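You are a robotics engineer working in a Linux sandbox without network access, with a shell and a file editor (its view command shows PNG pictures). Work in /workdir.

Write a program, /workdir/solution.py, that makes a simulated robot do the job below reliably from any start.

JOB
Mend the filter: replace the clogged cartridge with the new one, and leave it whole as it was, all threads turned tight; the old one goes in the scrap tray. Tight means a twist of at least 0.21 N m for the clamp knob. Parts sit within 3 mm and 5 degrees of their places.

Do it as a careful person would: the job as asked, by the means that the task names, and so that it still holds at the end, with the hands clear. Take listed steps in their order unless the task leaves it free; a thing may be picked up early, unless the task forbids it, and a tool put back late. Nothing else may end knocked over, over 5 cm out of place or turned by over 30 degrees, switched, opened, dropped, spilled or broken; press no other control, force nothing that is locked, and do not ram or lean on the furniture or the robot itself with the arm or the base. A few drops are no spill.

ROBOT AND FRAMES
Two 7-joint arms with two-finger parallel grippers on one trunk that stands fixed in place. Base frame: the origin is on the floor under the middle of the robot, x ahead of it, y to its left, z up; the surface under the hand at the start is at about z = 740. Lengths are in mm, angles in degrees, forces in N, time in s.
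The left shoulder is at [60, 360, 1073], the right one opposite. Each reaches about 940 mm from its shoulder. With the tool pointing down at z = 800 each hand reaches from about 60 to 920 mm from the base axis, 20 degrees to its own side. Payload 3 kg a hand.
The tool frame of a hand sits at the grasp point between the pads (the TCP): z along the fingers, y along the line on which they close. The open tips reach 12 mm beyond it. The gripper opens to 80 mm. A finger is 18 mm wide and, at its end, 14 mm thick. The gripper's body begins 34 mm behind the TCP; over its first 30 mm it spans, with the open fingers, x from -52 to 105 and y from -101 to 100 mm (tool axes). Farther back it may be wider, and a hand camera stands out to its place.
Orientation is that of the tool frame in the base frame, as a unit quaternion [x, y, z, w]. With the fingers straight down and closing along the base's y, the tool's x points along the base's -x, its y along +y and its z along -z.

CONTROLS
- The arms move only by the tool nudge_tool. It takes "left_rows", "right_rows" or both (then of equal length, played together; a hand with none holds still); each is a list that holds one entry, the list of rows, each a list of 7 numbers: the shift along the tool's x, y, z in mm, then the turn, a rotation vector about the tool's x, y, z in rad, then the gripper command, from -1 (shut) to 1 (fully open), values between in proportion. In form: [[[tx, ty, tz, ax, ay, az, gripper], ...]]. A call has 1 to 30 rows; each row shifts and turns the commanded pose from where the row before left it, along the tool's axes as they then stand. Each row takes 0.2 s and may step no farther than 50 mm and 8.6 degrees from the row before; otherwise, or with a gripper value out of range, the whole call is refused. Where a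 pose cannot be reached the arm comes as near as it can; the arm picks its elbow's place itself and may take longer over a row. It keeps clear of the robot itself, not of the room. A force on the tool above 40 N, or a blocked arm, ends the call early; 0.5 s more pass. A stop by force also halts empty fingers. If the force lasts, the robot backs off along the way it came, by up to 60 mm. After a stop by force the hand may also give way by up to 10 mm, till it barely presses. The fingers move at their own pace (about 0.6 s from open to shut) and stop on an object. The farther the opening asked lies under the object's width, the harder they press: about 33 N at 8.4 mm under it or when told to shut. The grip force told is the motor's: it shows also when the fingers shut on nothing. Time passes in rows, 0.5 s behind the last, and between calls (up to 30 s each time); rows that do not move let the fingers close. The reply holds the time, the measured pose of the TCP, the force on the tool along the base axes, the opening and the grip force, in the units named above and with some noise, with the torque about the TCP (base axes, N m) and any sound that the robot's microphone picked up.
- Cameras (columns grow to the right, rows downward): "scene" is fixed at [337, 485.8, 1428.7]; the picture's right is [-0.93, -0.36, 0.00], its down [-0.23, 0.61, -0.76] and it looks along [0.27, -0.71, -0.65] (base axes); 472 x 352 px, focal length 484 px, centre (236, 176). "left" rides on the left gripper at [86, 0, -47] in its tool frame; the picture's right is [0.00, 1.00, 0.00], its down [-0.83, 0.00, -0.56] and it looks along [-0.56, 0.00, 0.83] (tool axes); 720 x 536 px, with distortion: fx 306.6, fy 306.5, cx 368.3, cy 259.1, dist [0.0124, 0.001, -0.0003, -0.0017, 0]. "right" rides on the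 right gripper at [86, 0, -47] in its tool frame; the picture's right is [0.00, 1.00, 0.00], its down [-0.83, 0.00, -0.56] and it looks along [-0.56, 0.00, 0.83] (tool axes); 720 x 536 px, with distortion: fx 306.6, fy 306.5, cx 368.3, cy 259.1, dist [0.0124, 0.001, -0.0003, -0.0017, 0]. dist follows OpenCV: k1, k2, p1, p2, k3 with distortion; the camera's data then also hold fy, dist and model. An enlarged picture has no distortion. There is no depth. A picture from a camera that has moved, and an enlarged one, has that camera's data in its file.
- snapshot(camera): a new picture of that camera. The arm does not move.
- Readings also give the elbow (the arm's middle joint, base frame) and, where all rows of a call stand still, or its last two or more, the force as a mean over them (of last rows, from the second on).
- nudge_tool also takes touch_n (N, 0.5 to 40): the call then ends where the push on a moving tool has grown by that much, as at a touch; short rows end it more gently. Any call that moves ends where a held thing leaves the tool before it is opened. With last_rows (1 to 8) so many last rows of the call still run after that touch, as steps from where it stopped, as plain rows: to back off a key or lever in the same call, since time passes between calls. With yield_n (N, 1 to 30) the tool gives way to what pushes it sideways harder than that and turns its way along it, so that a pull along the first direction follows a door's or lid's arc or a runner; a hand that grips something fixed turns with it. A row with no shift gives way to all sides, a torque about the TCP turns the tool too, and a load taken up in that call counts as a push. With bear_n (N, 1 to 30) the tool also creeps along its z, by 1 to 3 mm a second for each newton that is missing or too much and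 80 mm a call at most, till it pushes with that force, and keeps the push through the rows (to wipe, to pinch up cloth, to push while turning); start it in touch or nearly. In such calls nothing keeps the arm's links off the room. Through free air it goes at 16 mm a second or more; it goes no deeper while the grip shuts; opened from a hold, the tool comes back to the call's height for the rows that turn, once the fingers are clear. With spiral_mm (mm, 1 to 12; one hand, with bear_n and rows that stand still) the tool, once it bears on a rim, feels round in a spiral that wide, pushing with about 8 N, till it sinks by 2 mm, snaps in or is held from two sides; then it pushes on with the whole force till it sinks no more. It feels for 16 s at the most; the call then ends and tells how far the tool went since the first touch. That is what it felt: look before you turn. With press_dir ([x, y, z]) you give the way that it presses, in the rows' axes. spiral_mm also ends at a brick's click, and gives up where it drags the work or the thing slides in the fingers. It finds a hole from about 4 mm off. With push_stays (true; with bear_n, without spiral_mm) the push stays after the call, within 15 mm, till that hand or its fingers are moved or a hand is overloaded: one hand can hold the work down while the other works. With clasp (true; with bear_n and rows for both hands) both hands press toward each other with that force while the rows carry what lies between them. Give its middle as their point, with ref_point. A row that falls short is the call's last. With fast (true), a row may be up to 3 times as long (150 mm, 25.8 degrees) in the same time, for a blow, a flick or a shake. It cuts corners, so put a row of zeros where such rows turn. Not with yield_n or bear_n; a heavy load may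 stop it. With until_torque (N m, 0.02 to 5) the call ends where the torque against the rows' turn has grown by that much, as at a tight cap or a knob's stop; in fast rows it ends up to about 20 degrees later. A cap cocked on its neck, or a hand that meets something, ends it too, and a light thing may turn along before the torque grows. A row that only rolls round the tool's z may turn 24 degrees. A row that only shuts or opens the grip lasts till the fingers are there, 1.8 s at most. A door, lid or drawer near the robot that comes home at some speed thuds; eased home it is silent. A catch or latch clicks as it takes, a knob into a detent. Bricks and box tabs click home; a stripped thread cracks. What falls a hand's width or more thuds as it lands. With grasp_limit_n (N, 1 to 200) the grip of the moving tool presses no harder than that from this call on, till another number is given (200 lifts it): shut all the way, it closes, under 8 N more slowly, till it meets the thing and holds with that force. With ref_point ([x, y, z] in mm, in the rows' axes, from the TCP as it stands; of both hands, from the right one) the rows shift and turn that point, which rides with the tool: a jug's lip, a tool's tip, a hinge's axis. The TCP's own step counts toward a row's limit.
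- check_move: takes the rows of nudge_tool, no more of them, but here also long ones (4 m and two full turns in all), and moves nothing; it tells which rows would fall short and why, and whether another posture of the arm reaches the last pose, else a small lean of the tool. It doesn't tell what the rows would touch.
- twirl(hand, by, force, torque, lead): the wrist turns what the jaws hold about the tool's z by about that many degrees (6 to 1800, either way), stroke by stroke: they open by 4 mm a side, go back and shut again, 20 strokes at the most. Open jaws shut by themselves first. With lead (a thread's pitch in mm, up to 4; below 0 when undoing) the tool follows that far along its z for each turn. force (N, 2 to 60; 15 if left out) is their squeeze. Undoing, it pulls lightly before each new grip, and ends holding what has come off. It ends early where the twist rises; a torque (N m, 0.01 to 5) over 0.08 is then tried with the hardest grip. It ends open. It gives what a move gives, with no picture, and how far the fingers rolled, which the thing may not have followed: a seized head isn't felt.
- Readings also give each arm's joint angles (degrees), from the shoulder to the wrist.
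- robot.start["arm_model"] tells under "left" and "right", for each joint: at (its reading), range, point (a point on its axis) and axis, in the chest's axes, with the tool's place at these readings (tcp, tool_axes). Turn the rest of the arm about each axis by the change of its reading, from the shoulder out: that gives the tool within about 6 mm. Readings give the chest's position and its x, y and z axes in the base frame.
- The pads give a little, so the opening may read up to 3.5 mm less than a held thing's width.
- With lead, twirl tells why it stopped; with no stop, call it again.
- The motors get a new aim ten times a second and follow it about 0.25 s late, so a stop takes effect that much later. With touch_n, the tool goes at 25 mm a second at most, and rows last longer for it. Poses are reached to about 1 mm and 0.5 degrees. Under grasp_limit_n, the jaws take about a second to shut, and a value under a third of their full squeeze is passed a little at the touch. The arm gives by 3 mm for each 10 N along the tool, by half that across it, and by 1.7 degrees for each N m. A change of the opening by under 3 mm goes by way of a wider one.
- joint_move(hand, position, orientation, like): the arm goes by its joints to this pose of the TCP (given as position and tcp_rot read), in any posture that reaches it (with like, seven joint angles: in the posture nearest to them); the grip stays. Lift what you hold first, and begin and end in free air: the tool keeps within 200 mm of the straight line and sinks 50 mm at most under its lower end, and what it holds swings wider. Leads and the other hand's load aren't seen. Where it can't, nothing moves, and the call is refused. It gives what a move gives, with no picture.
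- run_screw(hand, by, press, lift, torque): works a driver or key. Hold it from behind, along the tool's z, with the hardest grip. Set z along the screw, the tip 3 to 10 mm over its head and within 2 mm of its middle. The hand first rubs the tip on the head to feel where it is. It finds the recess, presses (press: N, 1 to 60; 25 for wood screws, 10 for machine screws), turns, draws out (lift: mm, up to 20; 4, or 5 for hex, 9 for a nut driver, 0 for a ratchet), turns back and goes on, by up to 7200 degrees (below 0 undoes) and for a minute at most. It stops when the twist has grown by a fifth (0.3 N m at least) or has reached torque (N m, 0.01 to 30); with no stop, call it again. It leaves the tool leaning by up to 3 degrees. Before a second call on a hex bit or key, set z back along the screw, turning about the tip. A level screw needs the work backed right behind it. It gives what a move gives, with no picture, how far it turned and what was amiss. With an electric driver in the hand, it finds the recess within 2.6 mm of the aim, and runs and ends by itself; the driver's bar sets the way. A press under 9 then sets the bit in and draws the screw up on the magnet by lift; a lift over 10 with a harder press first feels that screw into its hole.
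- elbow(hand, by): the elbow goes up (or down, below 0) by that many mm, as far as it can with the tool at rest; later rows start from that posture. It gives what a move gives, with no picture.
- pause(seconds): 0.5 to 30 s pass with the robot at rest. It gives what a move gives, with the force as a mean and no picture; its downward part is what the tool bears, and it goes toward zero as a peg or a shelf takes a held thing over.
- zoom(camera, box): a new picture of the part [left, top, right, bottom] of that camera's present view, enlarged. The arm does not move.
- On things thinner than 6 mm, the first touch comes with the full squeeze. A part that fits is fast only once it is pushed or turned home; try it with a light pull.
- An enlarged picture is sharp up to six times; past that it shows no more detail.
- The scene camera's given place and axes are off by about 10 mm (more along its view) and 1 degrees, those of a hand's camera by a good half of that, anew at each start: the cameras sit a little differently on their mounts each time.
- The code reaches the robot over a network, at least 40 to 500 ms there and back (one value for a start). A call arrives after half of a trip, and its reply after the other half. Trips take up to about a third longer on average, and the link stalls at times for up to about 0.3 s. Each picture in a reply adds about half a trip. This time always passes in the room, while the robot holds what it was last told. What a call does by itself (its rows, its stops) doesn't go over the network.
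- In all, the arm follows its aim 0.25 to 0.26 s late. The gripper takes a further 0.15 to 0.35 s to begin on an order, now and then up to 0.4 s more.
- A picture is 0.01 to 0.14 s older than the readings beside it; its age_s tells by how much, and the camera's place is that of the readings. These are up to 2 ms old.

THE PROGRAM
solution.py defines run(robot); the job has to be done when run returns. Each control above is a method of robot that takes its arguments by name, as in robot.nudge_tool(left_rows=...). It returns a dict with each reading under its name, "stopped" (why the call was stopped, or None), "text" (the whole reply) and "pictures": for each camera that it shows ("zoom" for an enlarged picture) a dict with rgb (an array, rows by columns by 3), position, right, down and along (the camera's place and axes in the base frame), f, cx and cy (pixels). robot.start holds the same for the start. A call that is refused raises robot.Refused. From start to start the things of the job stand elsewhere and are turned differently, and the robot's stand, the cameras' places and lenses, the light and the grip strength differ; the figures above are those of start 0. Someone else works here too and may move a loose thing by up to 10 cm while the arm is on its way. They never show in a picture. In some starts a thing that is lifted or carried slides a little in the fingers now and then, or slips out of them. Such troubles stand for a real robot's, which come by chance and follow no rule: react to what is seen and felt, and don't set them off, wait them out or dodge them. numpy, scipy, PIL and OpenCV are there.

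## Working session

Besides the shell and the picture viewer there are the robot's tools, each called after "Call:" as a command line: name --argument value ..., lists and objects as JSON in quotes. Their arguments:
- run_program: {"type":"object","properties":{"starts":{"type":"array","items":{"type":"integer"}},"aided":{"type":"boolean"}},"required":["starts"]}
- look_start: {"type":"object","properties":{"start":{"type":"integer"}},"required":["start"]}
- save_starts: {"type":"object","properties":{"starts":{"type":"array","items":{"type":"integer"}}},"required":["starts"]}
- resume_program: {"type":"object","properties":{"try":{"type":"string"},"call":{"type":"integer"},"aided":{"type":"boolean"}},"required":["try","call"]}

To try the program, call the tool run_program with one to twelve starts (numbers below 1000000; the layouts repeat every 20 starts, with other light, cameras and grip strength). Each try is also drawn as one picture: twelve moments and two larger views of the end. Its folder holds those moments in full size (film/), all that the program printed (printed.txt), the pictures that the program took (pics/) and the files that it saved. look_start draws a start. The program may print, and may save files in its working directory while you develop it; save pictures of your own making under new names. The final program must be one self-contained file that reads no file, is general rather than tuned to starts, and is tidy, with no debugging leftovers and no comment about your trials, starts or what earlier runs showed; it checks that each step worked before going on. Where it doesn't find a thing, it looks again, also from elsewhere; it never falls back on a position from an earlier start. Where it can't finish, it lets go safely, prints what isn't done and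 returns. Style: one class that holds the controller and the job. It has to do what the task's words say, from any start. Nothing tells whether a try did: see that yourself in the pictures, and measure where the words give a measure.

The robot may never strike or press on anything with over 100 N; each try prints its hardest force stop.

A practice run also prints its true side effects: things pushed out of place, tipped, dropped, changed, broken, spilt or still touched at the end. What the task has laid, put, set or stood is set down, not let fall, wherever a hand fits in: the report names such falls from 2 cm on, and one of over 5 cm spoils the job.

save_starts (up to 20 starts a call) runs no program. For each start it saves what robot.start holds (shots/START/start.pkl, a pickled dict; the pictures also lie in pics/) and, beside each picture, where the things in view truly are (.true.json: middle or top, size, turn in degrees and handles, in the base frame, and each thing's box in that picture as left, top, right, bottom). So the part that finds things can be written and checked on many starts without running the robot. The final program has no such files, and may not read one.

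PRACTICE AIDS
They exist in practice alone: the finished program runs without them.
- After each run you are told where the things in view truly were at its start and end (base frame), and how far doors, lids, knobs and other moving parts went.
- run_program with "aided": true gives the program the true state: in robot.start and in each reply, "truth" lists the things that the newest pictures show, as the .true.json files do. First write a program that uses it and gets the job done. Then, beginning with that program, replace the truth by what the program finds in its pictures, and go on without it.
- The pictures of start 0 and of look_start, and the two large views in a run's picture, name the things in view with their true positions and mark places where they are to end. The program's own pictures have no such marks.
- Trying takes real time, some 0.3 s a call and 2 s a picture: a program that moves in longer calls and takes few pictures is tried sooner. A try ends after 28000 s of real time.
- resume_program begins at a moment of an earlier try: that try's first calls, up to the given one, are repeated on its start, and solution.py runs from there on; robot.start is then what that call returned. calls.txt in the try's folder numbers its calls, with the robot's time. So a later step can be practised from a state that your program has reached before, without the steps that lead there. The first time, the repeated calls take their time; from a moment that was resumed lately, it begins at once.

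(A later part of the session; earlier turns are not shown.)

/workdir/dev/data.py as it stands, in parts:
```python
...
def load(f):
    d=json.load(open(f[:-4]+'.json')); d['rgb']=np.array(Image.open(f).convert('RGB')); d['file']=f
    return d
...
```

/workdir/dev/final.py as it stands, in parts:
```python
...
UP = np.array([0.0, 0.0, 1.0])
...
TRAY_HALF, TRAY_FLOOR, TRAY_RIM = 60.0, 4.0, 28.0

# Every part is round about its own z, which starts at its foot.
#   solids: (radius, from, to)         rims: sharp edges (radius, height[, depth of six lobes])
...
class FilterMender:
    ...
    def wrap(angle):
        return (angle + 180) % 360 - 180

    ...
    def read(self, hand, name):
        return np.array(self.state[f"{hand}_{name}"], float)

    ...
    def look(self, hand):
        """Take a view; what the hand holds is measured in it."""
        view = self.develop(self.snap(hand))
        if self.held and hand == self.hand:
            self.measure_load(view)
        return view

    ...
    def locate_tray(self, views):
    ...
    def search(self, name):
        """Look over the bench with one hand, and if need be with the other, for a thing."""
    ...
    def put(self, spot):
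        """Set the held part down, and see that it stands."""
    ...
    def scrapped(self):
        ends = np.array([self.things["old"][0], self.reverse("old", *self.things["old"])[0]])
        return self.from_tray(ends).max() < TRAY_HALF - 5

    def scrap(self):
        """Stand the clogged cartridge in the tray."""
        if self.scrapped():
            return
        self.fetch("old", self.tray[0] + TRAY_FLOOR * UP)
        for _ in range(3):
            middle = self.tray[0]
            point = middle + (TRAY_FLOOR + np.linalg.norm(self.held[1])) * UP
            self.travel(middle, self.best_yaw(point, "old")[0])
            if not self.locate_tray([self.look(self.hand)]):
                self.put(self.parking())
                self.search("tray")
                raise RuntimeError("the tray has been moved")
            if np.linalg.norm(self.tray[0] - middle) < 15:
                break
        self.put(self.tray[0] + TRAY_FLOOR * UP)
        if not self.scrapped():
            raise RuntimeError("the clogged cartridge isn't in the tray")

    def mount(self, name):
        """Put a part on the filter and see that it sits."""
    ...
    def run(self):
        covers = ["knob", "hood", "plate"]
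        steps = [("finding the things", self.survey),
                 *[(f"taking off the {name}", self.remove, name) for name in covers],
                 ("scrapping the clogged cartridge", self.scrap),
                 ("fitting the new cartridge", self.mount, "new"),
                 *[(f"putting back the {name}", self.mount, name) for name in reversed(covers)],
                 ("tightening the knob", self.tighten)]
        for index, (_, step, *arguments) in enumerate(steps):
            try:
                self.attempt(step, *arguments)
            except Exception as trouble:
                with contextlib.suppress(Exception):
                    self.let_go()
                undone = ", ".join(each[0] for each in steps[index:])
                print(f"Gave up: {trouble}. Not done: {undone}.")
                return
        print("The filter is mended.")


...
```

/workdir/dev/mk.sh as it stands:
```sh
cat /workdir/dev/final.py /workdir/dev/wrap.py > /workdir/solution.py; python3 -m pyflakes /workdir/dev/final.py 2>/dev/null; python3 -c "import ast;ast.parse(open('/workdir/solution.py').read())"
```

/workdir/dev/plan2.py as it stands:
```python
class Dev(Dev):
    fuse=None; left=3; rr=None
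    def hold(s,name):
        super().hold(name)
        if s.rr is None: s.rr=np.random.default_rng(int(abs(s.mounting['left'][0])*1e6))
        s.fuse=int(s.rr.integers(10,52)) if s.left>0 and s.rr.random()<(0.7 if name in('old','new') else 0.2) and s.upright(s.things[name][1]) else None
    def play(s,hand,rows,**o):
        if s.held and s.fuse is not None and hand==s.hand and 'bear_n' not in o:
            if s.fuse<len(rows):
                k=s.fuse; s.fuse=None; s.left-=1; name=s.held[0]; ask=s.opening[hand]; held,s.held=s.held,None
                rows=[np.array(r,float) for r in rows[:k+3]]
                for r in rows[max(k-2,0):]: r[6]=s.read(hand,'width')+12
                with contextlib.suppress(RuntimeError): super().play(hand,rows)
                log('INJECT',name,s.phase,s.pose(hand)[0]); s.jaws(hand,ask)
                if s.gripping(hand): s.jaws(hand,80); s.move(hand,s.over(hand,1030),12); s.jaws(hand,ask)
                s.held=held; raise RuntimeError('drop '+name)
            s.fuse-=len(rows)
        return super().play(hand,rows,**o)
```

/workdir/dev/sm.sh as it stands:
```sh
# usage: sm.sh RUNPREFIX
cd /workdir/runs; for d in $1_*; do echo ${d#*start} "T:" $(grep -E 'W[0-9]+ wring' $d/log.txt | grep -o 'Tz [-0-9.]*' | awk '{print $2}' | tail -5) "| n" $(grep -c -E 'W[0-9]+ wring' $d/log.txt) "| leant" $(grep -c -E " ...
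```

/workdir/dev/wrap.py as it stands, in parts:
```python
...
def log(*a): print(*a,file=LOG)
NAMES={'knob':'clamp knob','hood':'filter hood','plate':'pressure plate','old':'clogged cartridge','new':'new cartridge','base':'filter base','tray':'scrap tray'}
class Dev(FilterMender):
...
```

Call:
run_program --starts '[424,425,426,427,428,429,430,431,434,436]' --aided true

```text
start 424: the program ran to its end; ended at 1006 s after 446 calls; force stops 0; side effects: none; picture: runs/038_start424/film.png
truly, at the start (base frame, mm): filter base middle [597.0, -64.0, 817.0], turned -129.0 degrees; new cartridge middle [719.0, -98.0, 770.0], turned -161.0 degrees; filter hood middle [597.0, -64.0, 839.0], turned -129.0 degrees; clamp knob middle [597.0, -64.0, 897.0], turned -129.0 degrees; scrap top [565.0, -255.0, 744.0], turned -90.0 degrees; yellow thermometer middle [630.0, -500.0, 861.0], turned -90.0 degrees; dropping funnel middle [552.0, -500.0, 846.0], turned -90.0 degrees; bulb condenser middle [716.0, -500.0, 850.0], turned -90.0 degrees; scrap tray middle [565.0, -255.0, 754.0], turned -90.0 degrees; glassware holder middle [630.0, -500.0, 782.0], turned -90.0 degrees
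truly, at the end (base frame, mm): filter base middle [600.0, -64.0, 817.0], turned -128.0 degrees; filter hood middle [600.0, -64.0, 839.0], turned -94.0 degrees; clamp knob middle [600.0, -64.0, 897.0], turned -144.0 degrees; clogged cartridge middle [564.0, -255.0, 774.0], turned -123.0 degrees; scrap top [565.0, -255.0, 744.0], turned -90.0 degrees; dropping funnel middle [552.0, -500.0, 846.0], turned -90.0 degrees; yellow thermometer middle [630.0, -500.0, 861.0], turned -90.0 degrees; bulb condenser middle [716.0, -500.0, 850.0], turned -90.0 degrees
scrap 147: Trying again, as the old has slipped out.
mount new 191: Trying again, as drop new.
mount new 217: Trying again, as drop hood.
mount plate 327: Trying again, as drop plate.
The filter is mended.

start 425: the program ran to its end; ended at 1044 s after 456 calls; force stops 0; side effects: mf old was dropped, not set down; picture: runs/038_start425/film.png
truly, at the start (base frame, mm): filter base middle [484.0, -109.0, 817.0], turned -55.0 degrees; new cartridge middle [618.0, -106.0, 770.0], turned 74.0 degrees; filter hood middle [484.0, -109.0, 839.0], turned -55.0 degrees; clamp knob middle [484.0, -109.0, 897.0], turned -55.0 degrees; scrap top [515.0, -255.0, 744.0], turned -90.0 degrees; yellow thermometer middle [580.0, -500.0, 861.0], turned -90.0 degrees; dropping funnel middle [502.0, -500.0, 846.0], turned -90.0 degrees; bulb condenser middle [666.0, -500.0, 850.0], turned -90.0 degrees; scrap tray middle [515.0, -255.0, 754.0], turned -90.0 degrees; glassware holder middle [580.0, -500.0, 782.0], turned -90.0 degrees
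truly, at the end (base frame, mm): filter base middle [485.0, -107.0, 817.0], turned -55.0 degrees; filter hood middle [484.0, -107.0, 839.0], turned -55.0 degrees; clamp knob middle [485.0, -107.0, 897.0], turned -11.0 degrees; clogged cartridge middle [513.0, -254.0, 774.0], turned -12.0 degrees; scrap top [515.0, -255.0, 744.0], turned -90.0 degrees; dropping funnel middle [502.0, -500.0, 846.0], turned -90.0 degrees; yellow thermometer middle [580.0, -500.0, 861.0], turned -90.0 degrees; bulb condenser middle [666.0, -500.0, 850.0], turned -90.0 degrees; hose plug middle [350.0, 500.0, 747.0], turned -180.0 degrees; hose plug middle [305.0, 465.0, 747.0], turned -180.0 degrees; hose plug middle [395.0, 545.0, 747.0], turned -180.0 degrees; scrap tray middle [515.0, -255.0, 754.0], turned -90.0 degrees; glassware holder middle [580.0, -500.0, 782.0], turned -90.0 degrees
scrap 156: Trying again, as drop old.
mount new 183: Trying again, as drop new.
mount new 265: Trying again, as drop new.
The filter is mended.

start 426: the program ran to its end; ended at 981 s after 422 calls; force stops 0; side effects: mf old was dropped, not set down; picture: runs/038_start426/film.png
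truly, at the start (base frame, mm): filter base middle [606.0, 56.0, 817.0], turned -103.0 degrees; new cartridge middle [712.0, 105.0, 770.0], turned -153.0 degrees; filter hood middle [606.0, 56.0, 839.0], turned -103.0 degrees; clamp knob middle [606.0, 56.0, 897.0], turned -103.0 degrees; scrap top [615.0, -155.0, 744.0], turned -90.0 degrees; dropping funnel middle [602.0, -400.0, 846.0], turned -90.0 degrees; yellow thermometer middle [680.0, -400.0, 861.0], turned -90.0 degrees; bulb condenser middle [766.0, -400.0, 850.0], turned -90.0 degrees; scrap tray middle [615.0, -155.0, 754.0], turned -90.0 degrees; glassware holder middle [680.0, -400.0, 782.0], turned -90.0 degrees
truly, at the end (base frame, mm): filter base middle [604.0, 54.0, 817.0], turned -101.0 degrees; filter hood middle [605.0, 53.0, 839.0], turned -101.0 degrees; clamp knob middle [604.0, 54.0, 897.0], turned 52.0 degrees; clogged cartridge middle [638.0, -153.0, 774.0], turned -118.0 degrees; scrap top [615.0, -155.0, 744.0], turned -90.0 degrees; dropping funnel middle [602.0, -400.0, 846.0], turned -90.0 degrees; yellow thermometer middle [680.0, -400.0, 861.0], turned -90.0 degrees; hose plug middle [405.0, 565.0, 747.0], turned -180.0 degrees
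scrap 152: Trying again, as drop old.
mount new 183: Trying again, as drop new.
mount new 232: Trying again, as the new isn't between the fingers.
mount plate 287: Trying again, as drop plate.
The filter is mended.

start 427: the program ran to its end; ended at 892 s after 378 calls; force stops 0; side effects: none; picture: runs/038_start427/film.png
truly, at the start (base frame, mm): filter base middle [543.0, 63.0, 817.0], turned -124.0 degrees; new cartridge middle [664.0, 85.0, 770.0], turned -126.0 degrees; filter hood middle [543.0, 63.0, 839.0], turned -124.0 degrees; clamp knob middle [543.0, 63.0, 897.0], turned -124.0 degrees; scrap top [515.0, -155.0, 744.0], turned -90.0 degrees; scrap tray middle [515.0, -155.0, 754.0], turned -90.0 degrees; yellow thermometer middle [580.0, -400.0, 861.0], turned -90.0 degrees; dropping funnel middle [502.0, -400.0, 846.0], turned -90.0 degrees; bulb condenser middle [666.0, -400.0, 850.0], turned -90.0 degrees; glassware holder middle [580.0, -400.0, 782.0], turned -90.0 degrees; leaflet middle [844.0, 78.0, 873.0], turned -89.0 degrees
truly, at the end (base frame, mm): filter base middle [539.0, 64.0, 817.0], turned -126.0 degrees; filter hood middle [540.0, 64.0, 839.0], turned -127.0 degrees; clamp knob middle [539.0, 64.0, 897.0], turned -70.0 degrees; clogged cartridge middle [515.0, -154.0, 774.0], turned -154.0 degrees; scrap top [515.0, -155.0, 744.0], turned -90.0 degrees; dropping funnel middle [502.0, -400.0, 846.0], turned -90.0 degrees; yellow thermometer middle [580.0, -400.0, 861.0], turned -90.0 degrees; bulb condenser middle [666.0, -400.0, 850.0], turned -90.0 degrees; glassware holder middle [580.0, -400.0, 782.0], turned -90.0 degrees
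remove knob 101: Trying again, as drop knob.
scrap 164: Trying again, as drop old.
scrap 186: Trying again, as drop old.
The filter is mended.

start 428: the program ran to its end; ended at 927 s after 426 calls; force stops 0; side effects: mf old was dropped, not set down; picture: runs/038_start428/film.png
truly, at the start (base frame, mm): filter base middle [612.0, 287.0, 817.0], turned -111.0 degrees; new cartridge middle [524.0, 57.0, 770.0], turned 74.0 degrees; filter hood middle [612.0, 287.0, 839.0], turned -111.0 degrees; clamp knob middle [612.0, 287.0, 897.0], turned -111.0 degrees; scrap top [565.0, -155.0, 744.0], turned -90.0 degrees; hose plug middle [355.0, 565.0, 747.0], turned -180.0 degrees; hose plug middle [400.0, 600.0, 747.0], turned -180.0 degrees; hose plug middle [445.0, 645.0, 747.0], turned -180.0 degrees; scrap tray middle [565.0, -155.0, 754.0], turned -90.0 degrees; yellow thermometer middle [630.0, -400.0, 861.0], turned -90.0 degrees; leaflet middle [856.0, 93.0, 873.0], turned -91.0 degrees
truly, at the end (base frame, mm): filter base middle [612.0, 287.0, 817.0], turned -108.0 degrees; filter hood middle [611.0, 288.0, 839.0], turned -108.0 degrees; clamp knob middle [612.0, 287.0, 897.0], turned 97.0 degrees; clogged cartridge middle [564.0, -155.0, 774.0], turned -54.0 degrees; scrap top [565.0, -155.0, 744.0], turned -90.0 degrees; dropping funnel middle [552.0, -400.0, 846.0], turned -90.0 degrees; yellow thermometer middle [630.0, -400.0, 861.0], turned -90.0 degrees; bulb condenser middle [716.0, -400.0, 850.0], turned -90.0 degrees; hose plug middle [355.0, 565.0, 747.0], turned -180.0 degrees
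scrap 161: Trying again, as drop old.
scrap 194: Trying again, as drop old.
mount new 221: Trying again, as drop new.
The filter is mended.

start 429: the program ran to its end; ended at 1302 s after 538 calls; force stops 0; side effects: none; picture: runs/038_start429/film.png
truly, at the start (base frame, mm): filter base middle [623.0, -96.0, 817.0], turned -57.0 degrees; new cartridge middle [460.0, -3.0, 770.0], turned 66.0 degrees; filter hood middle [623.0, -96.0, 839.0], turned -57.0 degrees; clamp knob middle [623.0, -96.0, 897.0], turned -57.0 degrees; scrap top [515.0, -255.0, 744.0], turned -90.0 degrees; dropping funnel middle [502.0, -500.0, 846.0], turned -90.0 degrees; yellow thermometer middle [580.0, -500.0, 861.0], turned -90.0 degrees; scrap tray middle [515.0, -255.0, 754.0], turned -90.0 degrees; leaflet middle [804.0, -12.0, 873.0], turned -88.0 degrees; bulb condenser middle [666.0, -500.0, 850.0], turned -90.0 degrees; glassware holder middle [580.0, -500.0, 782.0], turned -90.0 degrees
truly, at the end (base frame, mm): filter base middle [622.0, -96.0, 817.0], turned -59.0 degrees; filter hood middle [621.0, -96.0, 839.0], turned -59.0 degrees; clamp knob middle [622.0, -96.0, 897.0], turned 114.0 degrees; clogged cartridge middle [516.0, -255.0, 774.0], turned -93.0 degrees; scrap top [515.0, -255.0, 744.0], turned -90.0 degrees; dropping funnel middle [502.0, -500.0, 846.0], turned -90.0 degrees; yellow thermometer middle [580.0, -500.0, 861.0], turned -90.0 degrees; bulb condenser middle [666.0, -500.0, 850.0], turned -90.0 degrees; scrap tray middle [515.0, -255.0, 754.0], turned -90.0 degrees; glassware holder middle [580.0, -500.0, 782.0], turned -90.0 degrees
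scrap 155: Trying again, as drop old.
scrap 176: Trying again, as the knob isn't between the fingers.
scrap 259: Trying again, as drop old.
scrap 313: Trying again, as drop old.
The filter is mended.

start 430: the program ran to its end; ended at 949 s after 415 calls; force stops 0; side effects: none; picture: runs/038_start430/film.png
truly, at the start (base frame, mm): filter base middle [554.0, 55.0, 817.0], turned -168.0 degrees; new cartridge middle [506.0, 224.0, 770.0], turned -110.0 degrees; filter hood middle [554.0, 55.0, 839.0], turned -168.0 degrees; clamp knob middle [554.0, 55.0, 897.0], turned -168.0 degrees; scrap top [515.0, -205.0, 744.0], turned -90.0 degrees; yellow thermometer middle [580.0, -450.0, 861.0], turned -90.0 degrees; dropping funnel middle [502.0, -450.0, 846.0], turned -90.0 degrees; bulb condenser middle [666.0, -450.0, 850.0], turned -90.0 degrees; scrap tray middle [515.0, -205.0, 754.0], turned -90.0 degrees
truly, at the end (base frame, mm): filter base middle [555.0, 53.0, 817.0], turned -168.0 degrees; filter hood middle [554.0, 52.0, 839.0], turned -169.0 degrees; clamp knob middle [555.0, 53.0, 897.0], turned -128.0 degrees; clogged cartridge middle [513.0, -204.0, 774.0], turned -97.0 degrees; scrap top [515.0, -205.0, 744.0], turned -90.0 degrees; dropping funnel middle [502.0, -450.0, 846.0], turned -90.0 degrees; yellow thermometer middle [580.0, -450.0, 861.0], turned -90.0 degrees; bulb condenser middle [666.0, -450.0, 850.0], turned -90.0 degrees; glassware holder middle [580.0, -450.0, 782.0], turned -90.0 degrees; hose plug middle [305.0, 515.0, 747.0], turned -180.0 degrees; hose plug middle [350.0, 550.0, 747.0], turned -180.0 degrees
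remove knob 101: Trying again, as drop knob.
mount new 190: Trying again, as drop new.
mount new 218: Trying again, as the left hand can't reach.
mount new 252: Trying again, as drop new.
The filter is mended.

start 431: the program ran to its end; ended at 1188 s after 468 calls; force stops 0; side effects: none; picture: runs/038_start431/film.png
truly, at the start (base frame, mm): filter base middle [626.0, 21.0, 817.0], turned -166.0 degrees; new cartridge middle [593.0, 123.0, 770.0], turned -25.0 degrees; filter hood middle [626.0, 21.0, 839.0], turned -166.0 degrees; clamp knob middle [626.0, 21.0, 897.0], turned -166.0 degrees; scrap top [565.0, -155.0, 744.0], turned -90.0 degrees; dropping funnel middle [552.0, -400.0, 846.0], turned -90.0 degrees; yellow thermometer middle [630.0, -400.0, 861.0], turned -90.0 degrees; bulb condenser middle [716.0, -400.0, 850.0], turned -90.0 degrees; scrap tray middle [565.0, -155.0, 754.0], turned -90.0 degrees; glassware holder middle [630.0, -400.0, 782.0], turned -90.0 degrees
truly, at the end (base frame, mm): filter base middle [626.0, 22.0, 817.0], turned -167.0 degrees; filter hood middle [627.0, 23.0, 839.0], turned -167.0 degrees; clamp knob middle [626.0, 22.0, 897.0], turned 172.0 degrees; clogged cartridge middle [565.0, -156.0, 774.0], turned 53.0 degrees; scrap top [565.0, -155.0, 744.0], turned -90.0 degrees; dropping funnel middle [552.0, -400.0, 846.0], turned -90.0 degrees; yellow thermometer middle [630.0, -400.0, 861.0], turned -90.0 degrees; bulb condenser middle [716.0, -400.0, 850.0], turned -90.0 degrees
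remove knob 38: Trying again, as drop new.
remove knob 134: Trying again, as drop knob.
scrap 195: Trying again, as the old has slipped out.
mount knob 303: Trying again, as the knob isn't between the fingers.
The filter is mended.

start 434: the program ran to its end; ended at 1240 s after 506 calls; force stops 0; side effects: mf old was dropped, not set down; picture: runs/038_start434/film.png
truly, at the start (base frame, mm): filter base middle [621.0, 43.0, 817.0], turned -144.0 degrees; new cartridge middle [630.0, 151.0, 770.0], turned 3.0 degrees; filter hood middle [621.0, 43.0, 839.0], turned -144.0 degrees; clamp knob middle [621.0, 43.0, 897.0], turned -144.0 degrees; scrap top [515.0, -105.0, 744.0], turned -90.0 degrees; yellow thermometer middle [580.0, -350.0, 861.0], turned -90.0 degrees; bulb condenser middle [666.0, -350.0, 850.0], turned -90.0 degrees; dropping funnel middle [502.0, -350.0, 846.0], turned -90.0 degrees; scrap tray middle [515.0, -105.0, 754.0], turned -90.0 degrees
truly, at the end (base frame, mm): filter base middle [619.0, 38.0, 817.0], turned -140.0 degrees; filter hood middle [619.0, 38.0, 839.0], turned -140.0 degrees; clamp knob middle [619.0, 38.0, 897.0], turned -10.0 degrees; clogged cartridge middle [514.0, -106.0, 774.0], turned 100.0 degrees; scrap top [515.0, -105.0, 744.0], turned -90.0 degrees; dropping funnel middle [502.0, -350.0, 846.0], turned -90.0 degrees; yellow thermometer middle [580.0, -350.0, 861.0], turned -90.0 degrees; bulb condenser middle [666.0, -350.0, 850.0], turned -90.0 degrees; glassware holder middle [580.0, -350.0, 782.0], turned -90.0 degrees
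remove knob 35: Trying again, as drop new.
remove knob 147: Trying again, as drop knob.
scrap 217: Trying again, as drop old.
mount new 337: Trying again, as the new isn't between the fingers.
The filter is mended.

start 436: the program ran to its end; ended at 886 s after 358 calls; force stops 0; side effects: none; picture: runs/038_start436/film.png
truly, at the start (base frame, mm): filter base middle [544.0, 151.0, 817.0], turned -100.0 degrees; new cartridge middle [709.0, 201.0, 770.0], turned -10.0 degrees; filter hood middle [544.0, 151.0, 839.0], turned -100.0 degrees; clamp knob middle [544.0, 151.0, 897.0], turned -100.0 degrees; scrap top [630.0, -34.0, 744.0], turned -29.0 degrees; hose plug middle [350.0, 500.0, 747.0], turned -180.0 degrees; hose plug middle [395.0, 545.0, 747.0], turned -180.0 degrees; scrap tray middle [630.0, -34.0, 754.0], turned -29.0 degrees
truly, at the end (base frame, mm): filter base middle [544.0, 154.0, 817.0], turned -97.0 degrees; filter hood middle [543.0, 154.0, 839.0], turned -97.0 degrees; clamp knob middle [544.0, 154.0, 897.0], turned 0.0 degrees; clogged cartridge middle [629.0, -29.0, 774.0], turned -37.0 degrees; scrap top [630.0, -34.0, 744.0], turned -29.0 degrees; dropping funnel middle [502.0, -500.0, 846.0], turned -90.0 degrees; yellow thermometer middle [580.0, -500.0, 861.0], turned -90.0 degrees; bulb condenser middle [666.0, -500.0, 850.0], turned -90.0 degrees; hose plug middle [395.0, 545.0, 747.0], turned -180.0 degrees; glassware holder middle [580.0, -500.0, 782.0], turned -90.0 degrees
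remove knob 93: Trying again, as drop knob.
remove hood 118: Trying again, as drop hood.
remove plate 157: Trying again, as drop plate.
The filter is mended.
```

```bash
cd /workdir; for r in 424 431; do echo == $r; grep -B7 -A8 -m1 "MISHAP the old has slipped" runs/038_start$r/log.txt | grep -v "match\|snap" | sed 's/ W[0-9]* / /; s/ j \[.*//' | cut -c1-170;  grep -m2 "fallen old" runs/038_start$r/log.txt; done; echo == 430; grep -B10 -A4 -m1 "MISHAP the left hand can't" runs/038_start430/log.txt | grep -v "match\|snap" | sed 's/ W[0-9]* / /' | cut -c1-260; for r in 425 426 428 434; do grep -E "INJECT old|fallen old" runs/038_start$r/log.txt | cut -c1-130; echo; done; sh dev/sm.sh 038 | cut -c1-150
```

```text
== 424
142 t320 move<take<fetch r [600.  -63.1 948.9] [ -1. -35.] F [-0.1 -0.2  0.1] Tz 0.02 w 58.4 g 0
143 t325 move<feel<take r [599.2 -62.9 849. ] [ -1. -35.] F [ 0.2 -0.  -0.1] Tz 0.01 w 58.4 g 0
145 t327 jaws<grip<take r [599.2 -62.9 849.1] [ -1. -35.] F [-0.1  0.3  0.2] Tz -0.02 w 41.0 g 42
146 t329 move<take<fetch r [599.  -63.3 860.7] [ -1. -35.] F [-0.3  0.3 -0.4] Tz 0.02 w 41.0 g 42
147 t331 move<take<fetch r [598.4 -63.2 923.9] [ -1. -35.] F [ 0.4 -0.3 -0.1] Tz 0.02 w 31.3 g 0 stopped in row 7 (right hand): the held thing left the tool; the commande
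MISHAP the old has slipped out
RECOVER {'old'} []
148 t333 let_go<recover<recover r [598.6 -63.3 923.4] [ -1. -35.] F [ 0.1  0.1 -0.2] Tz 0.02 w 31.3 g 0
149 t335 jaws<release<let_go r [598.6 -63.3 923.4] [ -1. -35.] F [0.1 0.  0.1] Tz -0.02 w 47.0 g 0
150 t336 move<release<let_go r [598.5 -63.3 937.7] [ -1. -35.] F [-0.1 -0.4  0.1] Tz -0.01 w 47.0 g 0
151 t338 move<go_high<rest r [ 598.5  -62.4 1060.2] [ -1. -35.] F [ 0.1 -0.1  0.8] Tz -0.01 w 47.0 g 0
152 t341 move<go_high<rest r [ 419.1 -400.  1150.6] [-0.  0.] F [-0.6 -0.8  0. ] Tz 0.0 w 47.0 g 0
153 t344 move<travel<travel r [599.2 -62.1 936.4] [29.  0.] F [0.9 0.6 0.3] Tz 0.01 w 47.0 g 0
== 431
190 t464 move<take<fetch r [627.1  23.6 949.2] [-41. -35.] F [ 0.1 -0.  -0.1] Tz -0.02 w 58.2 g 0
191 t469 move<feel<take r [627.7  22.  849.9] [-41. -35.] F [-0.  -0.1 -0.2] Tz -0.02 w 58.2 g 0
193 t471 jaws<grip<take r [627.7  21.9 850.1] [-41. -35.] F [-0.4  0.4  0.1] Tz 0.01 w 41.1 g 41
194 t474 move<take<fetch r [627.   23.2 861.6] [-41. -35.] F [ 0.2  0.1 -0.5] Tz -0.01 w 41.1 g 40
195 t476 move<take<fetch r [626.5  24.  921.8] [-41. -35.] F [ 0.6 -1.1  0.6] Tz -0.01 w 31.1 g 0 stopped in row 7 (right hand): the held thing left the tool; the command
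MISHAP the old has slipped out
RECOVER {'old'} []
196 t478 let_go<recover<recover r [626.2  24.1 921.9] [-41. -35.] F [ 0.1 -0.   0.1] Tz 0.0 w 31.1 g 0
197 t480 jaws<release<let_go r [626.2  24.1 921.9] [-41. -35.] F [-0.  -0.2 -0.1] Tz 0.01 w 47.3 g 0
198 t481 move<release<let_go r [626.8  23.  936.6] [-41. -35.] F [ 0.2 -0.2  0. ] Tz -0.02 w 47.3 g 0
199 t483 move<go_high<rest r [ 626.3   23.7 1060.4] [-41. -35.] F [-0.5  0.1  0.3] Tz -0.02 w 47.3 g 0
200 t487 move<go_high<rest r [ 419.4 -398.5 1148.5] [-0. -0.] F [-0.3 -0.6  0.3] Tz 0.05 w 47.3 g 0
201 t491 move<travel<travel r [628.6  21.1 937. ] [4. 0.] F [ 0.6  0.7 -0.2] Tz 0.03 w 47.3 g 0
== 430
209 t454 move<travel<travel l [514.9 201.1 948.7] [-67.   0.] F [-0.2  0.2  0.2] Tz -0.01 w 56.3 g 0 j [  3  -1  16 140   1  41 -48]
210 t456 move<travel<travel l [515.4 201.  948.3] [-67.  30.] F [ 0.1 -0.  -0.1] Tz -0.01 w 56.3 g 0 j [   6   -4   11  147   58   28 -100]
211 t463 move<feel<rescue l [515.8 199.9 803.4] [-67.  30.] F [0.4 0.2 0.8] Tz -0.03 w 56.3 g 0 j [   3   21   17  139   88   16 -134]
212 t465 move<feel<rescue l [516.2 199.8 764.6] [-67.  30.] F [ 0.2 -0.1 -0.3] Tz 0.01 w 56.3 g 0 j [   3   28   17  135   96   15 -144]
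213 t467 jaws<grip<rescue l [516.2 199.8 764.6] [-67.  30.] F [-0.2 -0.1 -0.1] Tz 0.02 w 40.3 g 37 j [   3   28   17  135   96   15 -144]
214 t470 move<travel<travel l [515.8 201.  997.2] [-67.  30.] F [-0.2  0.  -0.1] Tz 0.03 w 40.3 g 37 j [  2 -11  14 147  51  34 -92]
215 t472 move<travel<travel l [516.  200.9 996.8] [-67.   0.] F [ 0.3  0.  -0.5] Tz 0.02 w 40.3 g 37 j [ -5  -6  24 137   4  48 -51]
216 t477 move<travel<travel l [562.  184.  997.5] [161.  -0.] F [ 0.1 -0.  -0.6] Tz -0.01 w 40.3 g 37 j [  -1    2   20  127    0   50 -179]
217 t480 move<travel<travel l [562.1 184.  996.8] [161. -50.] F [-0.2 -0.2  0.2] Tz -0.01 w 40.3 g 37 j [  21    2   -1  156    2  -28 -180]
218 t482 move<lower<set_down l [562.1 182.9 964.6] [161. -50.] F [-0.3 -1.2 -0.4] Tz 0.01 w 40.3 g 37 left hand out of reach, approached as far as the arm can: row 8 (row 8: joint 6 at its end (1 is at the shoulder); short by 6.0 mm j [  21    8   -1  155    1
MISHAP the left hand can't reach
RECOVER {'new'} []
219 t484 let_go<recover<recover l [562.1 183.  964.6] [161. -50.] F [ 0.1  0.1 -0.1] Tz 0.01 w 40.3 g 37 j [  21    8   -1  155    1  -32 -180]
220 t486 move<travel<travel l [562.1 182.9 993.1] [161. -50.] F [ 0.1 -0.1 -0.2] Tz -0.02 w 40.3 g 37 j [  21    3   -1  155    2  -28 -181]
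221 t488 move<travel<travel l [562.3 183.3 993.3] [161.  -0.] F [-0.1  0.  -0.8] Tz 0.0 w 40.3 g 37 j [  17    3    3  127    0   50 -180]
INJECT old scrap [ 514.1 -254.2  970.3]
   fallen old 5 True [ 512.9 -254.   774. ] axis [0.0, 0.0, 1.0] TRUE [513.0, -254.0, 774.0] 0 171

INJECT old scrap [ 614.1 -158.   994.1]
   fallen old 5 True [ 638.3 -153.5  774. ] axis [0.0, 0.0, 1.0] TRUE [638.0, -153.0, 774.0] 0 167

INJECT old scrap [593.  113.4 994.6]
   fallen old 5 True [551.  101.3 770. ] axis [0.0, 0.0, 1.0] TRUE [551.0, 101.0, 770.0] 180 178
INJECT old scrap [ 564.4 -154.1  934.4]
   fallen old 5 True [ 564.3 -154.9  774. ] axis [0.0, 0.0, 1.0] TRUE [564.0, -155.0, 774.0] 180 209

INJECT old scrap [ 512.9 -107.   991.8]
   fallen old 5 True [663.2 -24.1 760.9] axis [0.95, -0.3, 0.0] TRUE [664.0, -24.0, 761.0] 90 232
   fallen old 5 True [484.7 130.2 760.9] axis [-1.0, -0.08, -0.0] TRUE [486.0, 132.0, 760.0] 90 255
   fallen old 5 True [629.5 324.7 760.9] axis [-1.0, 0.08, 0.0] TRUE [631.0, 325.0, 760.0] 90 279
   fallen old 5 True [613.7 281.4 770. ] axis [0.0, 0.0, 1.0] TRUE [614.0, 281.0, 770.0] 0 306

424 T: 0.27 0.32 0.34 0.47 0.44 | n 7 | leant 0 | 2 heard: thud | spirals 0 | NO 0 | searches 24
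425 T: 0.23 0.29 0.35 0.48 0.51 | n 8 | leant 0 | 3 heard: thud | spirals 0 | NO 0 | searches 36
426 T: 0.25 0.24 0.35 0.44 0.41 | n 5 | leant 0 | 3 heard: thud | spirals 0 | NO 1 | searches 30
427 T: 0.32 0.3 0.41 0.36 0.45 | n 9 | leant 0 | 2 heard: thud | spirals 0 | NO 0 | searches 12
428 T: 0.33 0.28 0.37 0.45 0.49 | n 7 | leant 0 | 2 heard: thud | spirals 0 | NO 0 | searches 24
429 T: 0.29 0.37 0.44 0.38 | n 4 | leant 0 | 1 heard: thud | spirals 0 | NO 1 | searches 48
430 T: 0.09 0.19 0.38 0.42 0.44 | n 5 | leant 0 | 1 heard: thud | spirals 0 | NO 0 | searches 24
431 T: 0.24 0.27 0.4 0.44 0.49 | n 8 | leant 0 | 2 heard: thud | spirals 1 | NO 1 | searches 30
434 T: 0.38 0.3 0.42 0.37 0.5 | n 8 | leant 0 | 1 heard: thud | spirals 0 | NO 1 | searches 42
436 T: 0.19 0.31 0.32 0.38 0.45 | n 6 | leant 0 | 2 heard: thud | spirals 1 | NO 0 | searches 12
```

```bash
cd /workdir; python3 - <<'EOF'
import glob,re
import numpy as np
for f in sorted(glob.glob('runs/03[678]_start*/log.txt')):
    J=[]
    for l in open(f):
        m=re.search(r' ([lr]) \[([^\]]*)\] \[\s*(\S+?)\.\s+-3[456]\.\].* j \[([^\]]*)\]',l)
        if m and 'rescue' not in l and 'set_down' not in l: J.append([float(x) for x in m[4].split()])
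    J=np.array(J); print(f[5:17],J.min(0).astype(int),J.max(0).astype(int))
import pickle
s=pickle.load(open('shots/0/start.pkl','rb')); print([j['range'] for j in s['arm_model']['left']['joints']] if 'joints' in s['arm_model']['left'] else s['arm_model']['left'])
EOF
```

```text
036_start404 [ -1  19  12  76 -68  43 -82] [ 16  49  25 108   7  98  31]
036_start405 [ -2  11  17  91 -24  64 -17] [  6  48  28 119  17  88  50]
036_start410 [  3  14  12  62 -15  68   3] [ 27  66  33 116   9 102  71]
037_start412 [  2  14  15  71 -88  32 -87] [ 22  53  30 120   8  96  45]
037_start413 [ -91  -48   14   77  -49  -28 -122] [ 37  49 122 158  25  92  42]
037_start414 [-21  26  27  73 -59  44 -51] [ 25  56  39 104  24  97  70]
037_start415 [ -10   -2  -30   64 -141    3 -111] [ 59  57  25 144  25 104  42]
037_start416 [12 20  4 75 12 68 19] [ 24  55   6 106  31  90  59]
037_start417 [ -4  17  17  55 -64  50 -69] [ 38  62  33 113  27  88  54]
037_start418 [-11   3   7  65 -13  53   6] [ 13  61  37 125  20 108  79]
037_start419 [10 23  8 56  1 66 13] [ 26  65  21 104  23 106  56]
037_start420 [-30  24  30  88 -36  57 -11] [-13  54  42 106  14  94  66]
037_start421 [-6 14 14 58 -4 56 30] [ 16  70  29 115  24  99  81]
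037_start422 [ -8  18  19  61 -59  57 -67] [ 41  60  27 111  21  99  44]
037_start423 [ -20    0  -38   59  -97  -20 -130] [ 45  61  56 130 -20 108  12]
038_start424 [ -1  20 -30  67 -68  43 -88] [ 58  63  24 108  18 108  32]
038_start425 [-27   7  12  61 -16  38 -20] [  8  73  58 116  23  96  77]
038_start426 [ -1  40 -11  42   8  73  17] [ 31  66  26  76  41 119  57]
038_start427 [ 16  18   7  62 -23  64 -21] [ 38  54  14 109  29 106  56]
038_start428 [ 10  16 -44  88 -28  46 -55] [ 76  47  10 118  31 102   9]
038_start429 [ 20  20   9  60 -44  65 -58] [ 42  58  16 106  17  90  34]
038_start430 [ 10   1 -14  74  -6  45  -5] [ 38  57  10 133  56 102  72]
038_start431 [ -1  12  11  64 -61  55 -55] [ 34  55  26 120  23  98  65]
038_start434 [-30  23   6  74 -52  42 -54] [ 36  52  44 105  20  98  76]
038_start436 [22 23 -3 76  1 67 -1] [ 25  55   6 102  30  95  58]
{'at': [20.38, 0.12, 4.59, 106.66, -0.01, 73.22, 25.0], 'range': [[-164.0, 164.0], [-99.0, 99.0], [-164.0, 164.0], [6.0, 174.0], [-164.0, 164.0], [-33.0, 179.0], [-209.0, 119.0]], 'point': [[60.0, 360.0, 0.0], [60.0, 360.0, 0.0], [60.6, 359.8, 316.0], [135.4, 324.9, 315.8], [490.3, 159.7, 283.9], [490.3, 159.7, 283.9], [570.0, 122.5, 176.9]], 'axis': [[0.0, 0.0, -1.0], [0.3483, 0.9374, 0.0], [-0.002, 0.0007, -1.0], [0.4222, 0.9065, -0.0002], [-0.8679, 0.4042, 0.2888], [0.4222, 0.9065, 0.0], [0.0, 0.0, 1.0]], 'slides': [False, False, False, False, False, False, False], 'tcp': [570.0, 122.5, 76.9], 'tool_axes': [[-1.0, -0.0003, 0.0], [-0.0003, 1.0, 0.0], [0.0, 0.0, -1.0]]}
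```

```bash
cd /workdir; python3 - <<'EOF'
p='dev/final.py'
s=open(p).read()
def rep(old,new):
    global s
    assert s.count(old)==1,(s.count(old),old)
    s=s.replace(old,new)
rep('''        self.put(self.tray[0] + TRAY_FLOOR * UP)
        if not self.scrapped():
''','''        self.put(self.tray[0] + TRAY_FLOOR * UP)
        if not self.locate_tray([self.look(self.hand)]):
            self.search("tray")
        if not self.scrapped():
''')
s=s.replace('"old"','OLD').replace('"new"','NEW')
rep('''# Every part is round about''','''OLD, NEW = "clogged cartridge", "new cartridge"

# Every part is round about''')
rep('''raise RuntimeError("the clogged cartridge isn't in the tray")''','''raise RuntimeError(f"the {OLD} isn't in the tray")''')
rep('''                 ("scrapping the clogged cartridge", self.scrap),
                 ("fitting the new cartridge", self.mount, NEW),
''','''                 (f"scrapping the {OLD}", self.scrap),
                 (f"fitting the {NEW}", self.mount, NEW),
''')
open(p,'w').write(s)
p='dev/wrap.py'; s=open(p).read()
rep("'old':'clogged cartridge','new':'new cartridge'","OLD:'clogged cartridge',NEW:'new cartridge'"); open(p,'w').write(s)
p='dev/plan2.py'; s=open(p).read()
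rep("('old','new')","(OLD,NEW)"); open(p,'w').write(s)
EOF
grep -n "OLD\|NEW" dev/final.py; awk 'length>100{print FILENAME": "FNR": "length}' dev/final.py; cp dev/final.py dev/final_v9.py; cp dev/final.py solution.py; python3 -c "import solution"; md5sum solution.py
```

```text
33:OLD, NEW = "clogged cartridge", "new cartridge"
50:    OLD: dict(CARTRIDGE, colours=["brown", "grey"]),
51:    NEW: dict(CARTRIDGE, colours=["grey"]),
83:HOLD_TILT = -82.0               # of the hand that holds the base
810:        self.stack, self.things = [OLD, "plate", "hood", "knob"], {}
811:        for names in (["base", *self.stack], [NEW]):
856:        for name in ("base", NEW):
1060:        if name in (OLD, NEW) and not self.upright(self.things[name][1]):
1209:        return [np.r_[ring - back * ahead + up * UP, bearing + 180, HOLD_TILT]
1217:        for hand, aside, moved in itertools.product(SIDE, range(25, 91, 5), ([], [NEW])):
1241:            self.take(NEW)
1335:        ends = np.array([self.things[OLD][0], self.reverse(OLD, *self.things[OLD])[0]])
1342:        self.fetch(OLD, self.tray[0] + TRAY_FLOOR * UP)
1346:            self.travel(middle, self.best_yaw(point, OLD)[0])
1357:            raise RuntimeError(f"the {OLD} isn't in the tray")
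1448:                 (f"scrapping the {OLD}", self.scrap),
1449:                 (f"fitting the {NEW}", self.mount, NEW),
bb2c310b3d9b21d9515fd8cf4378ba75  solution.py
```

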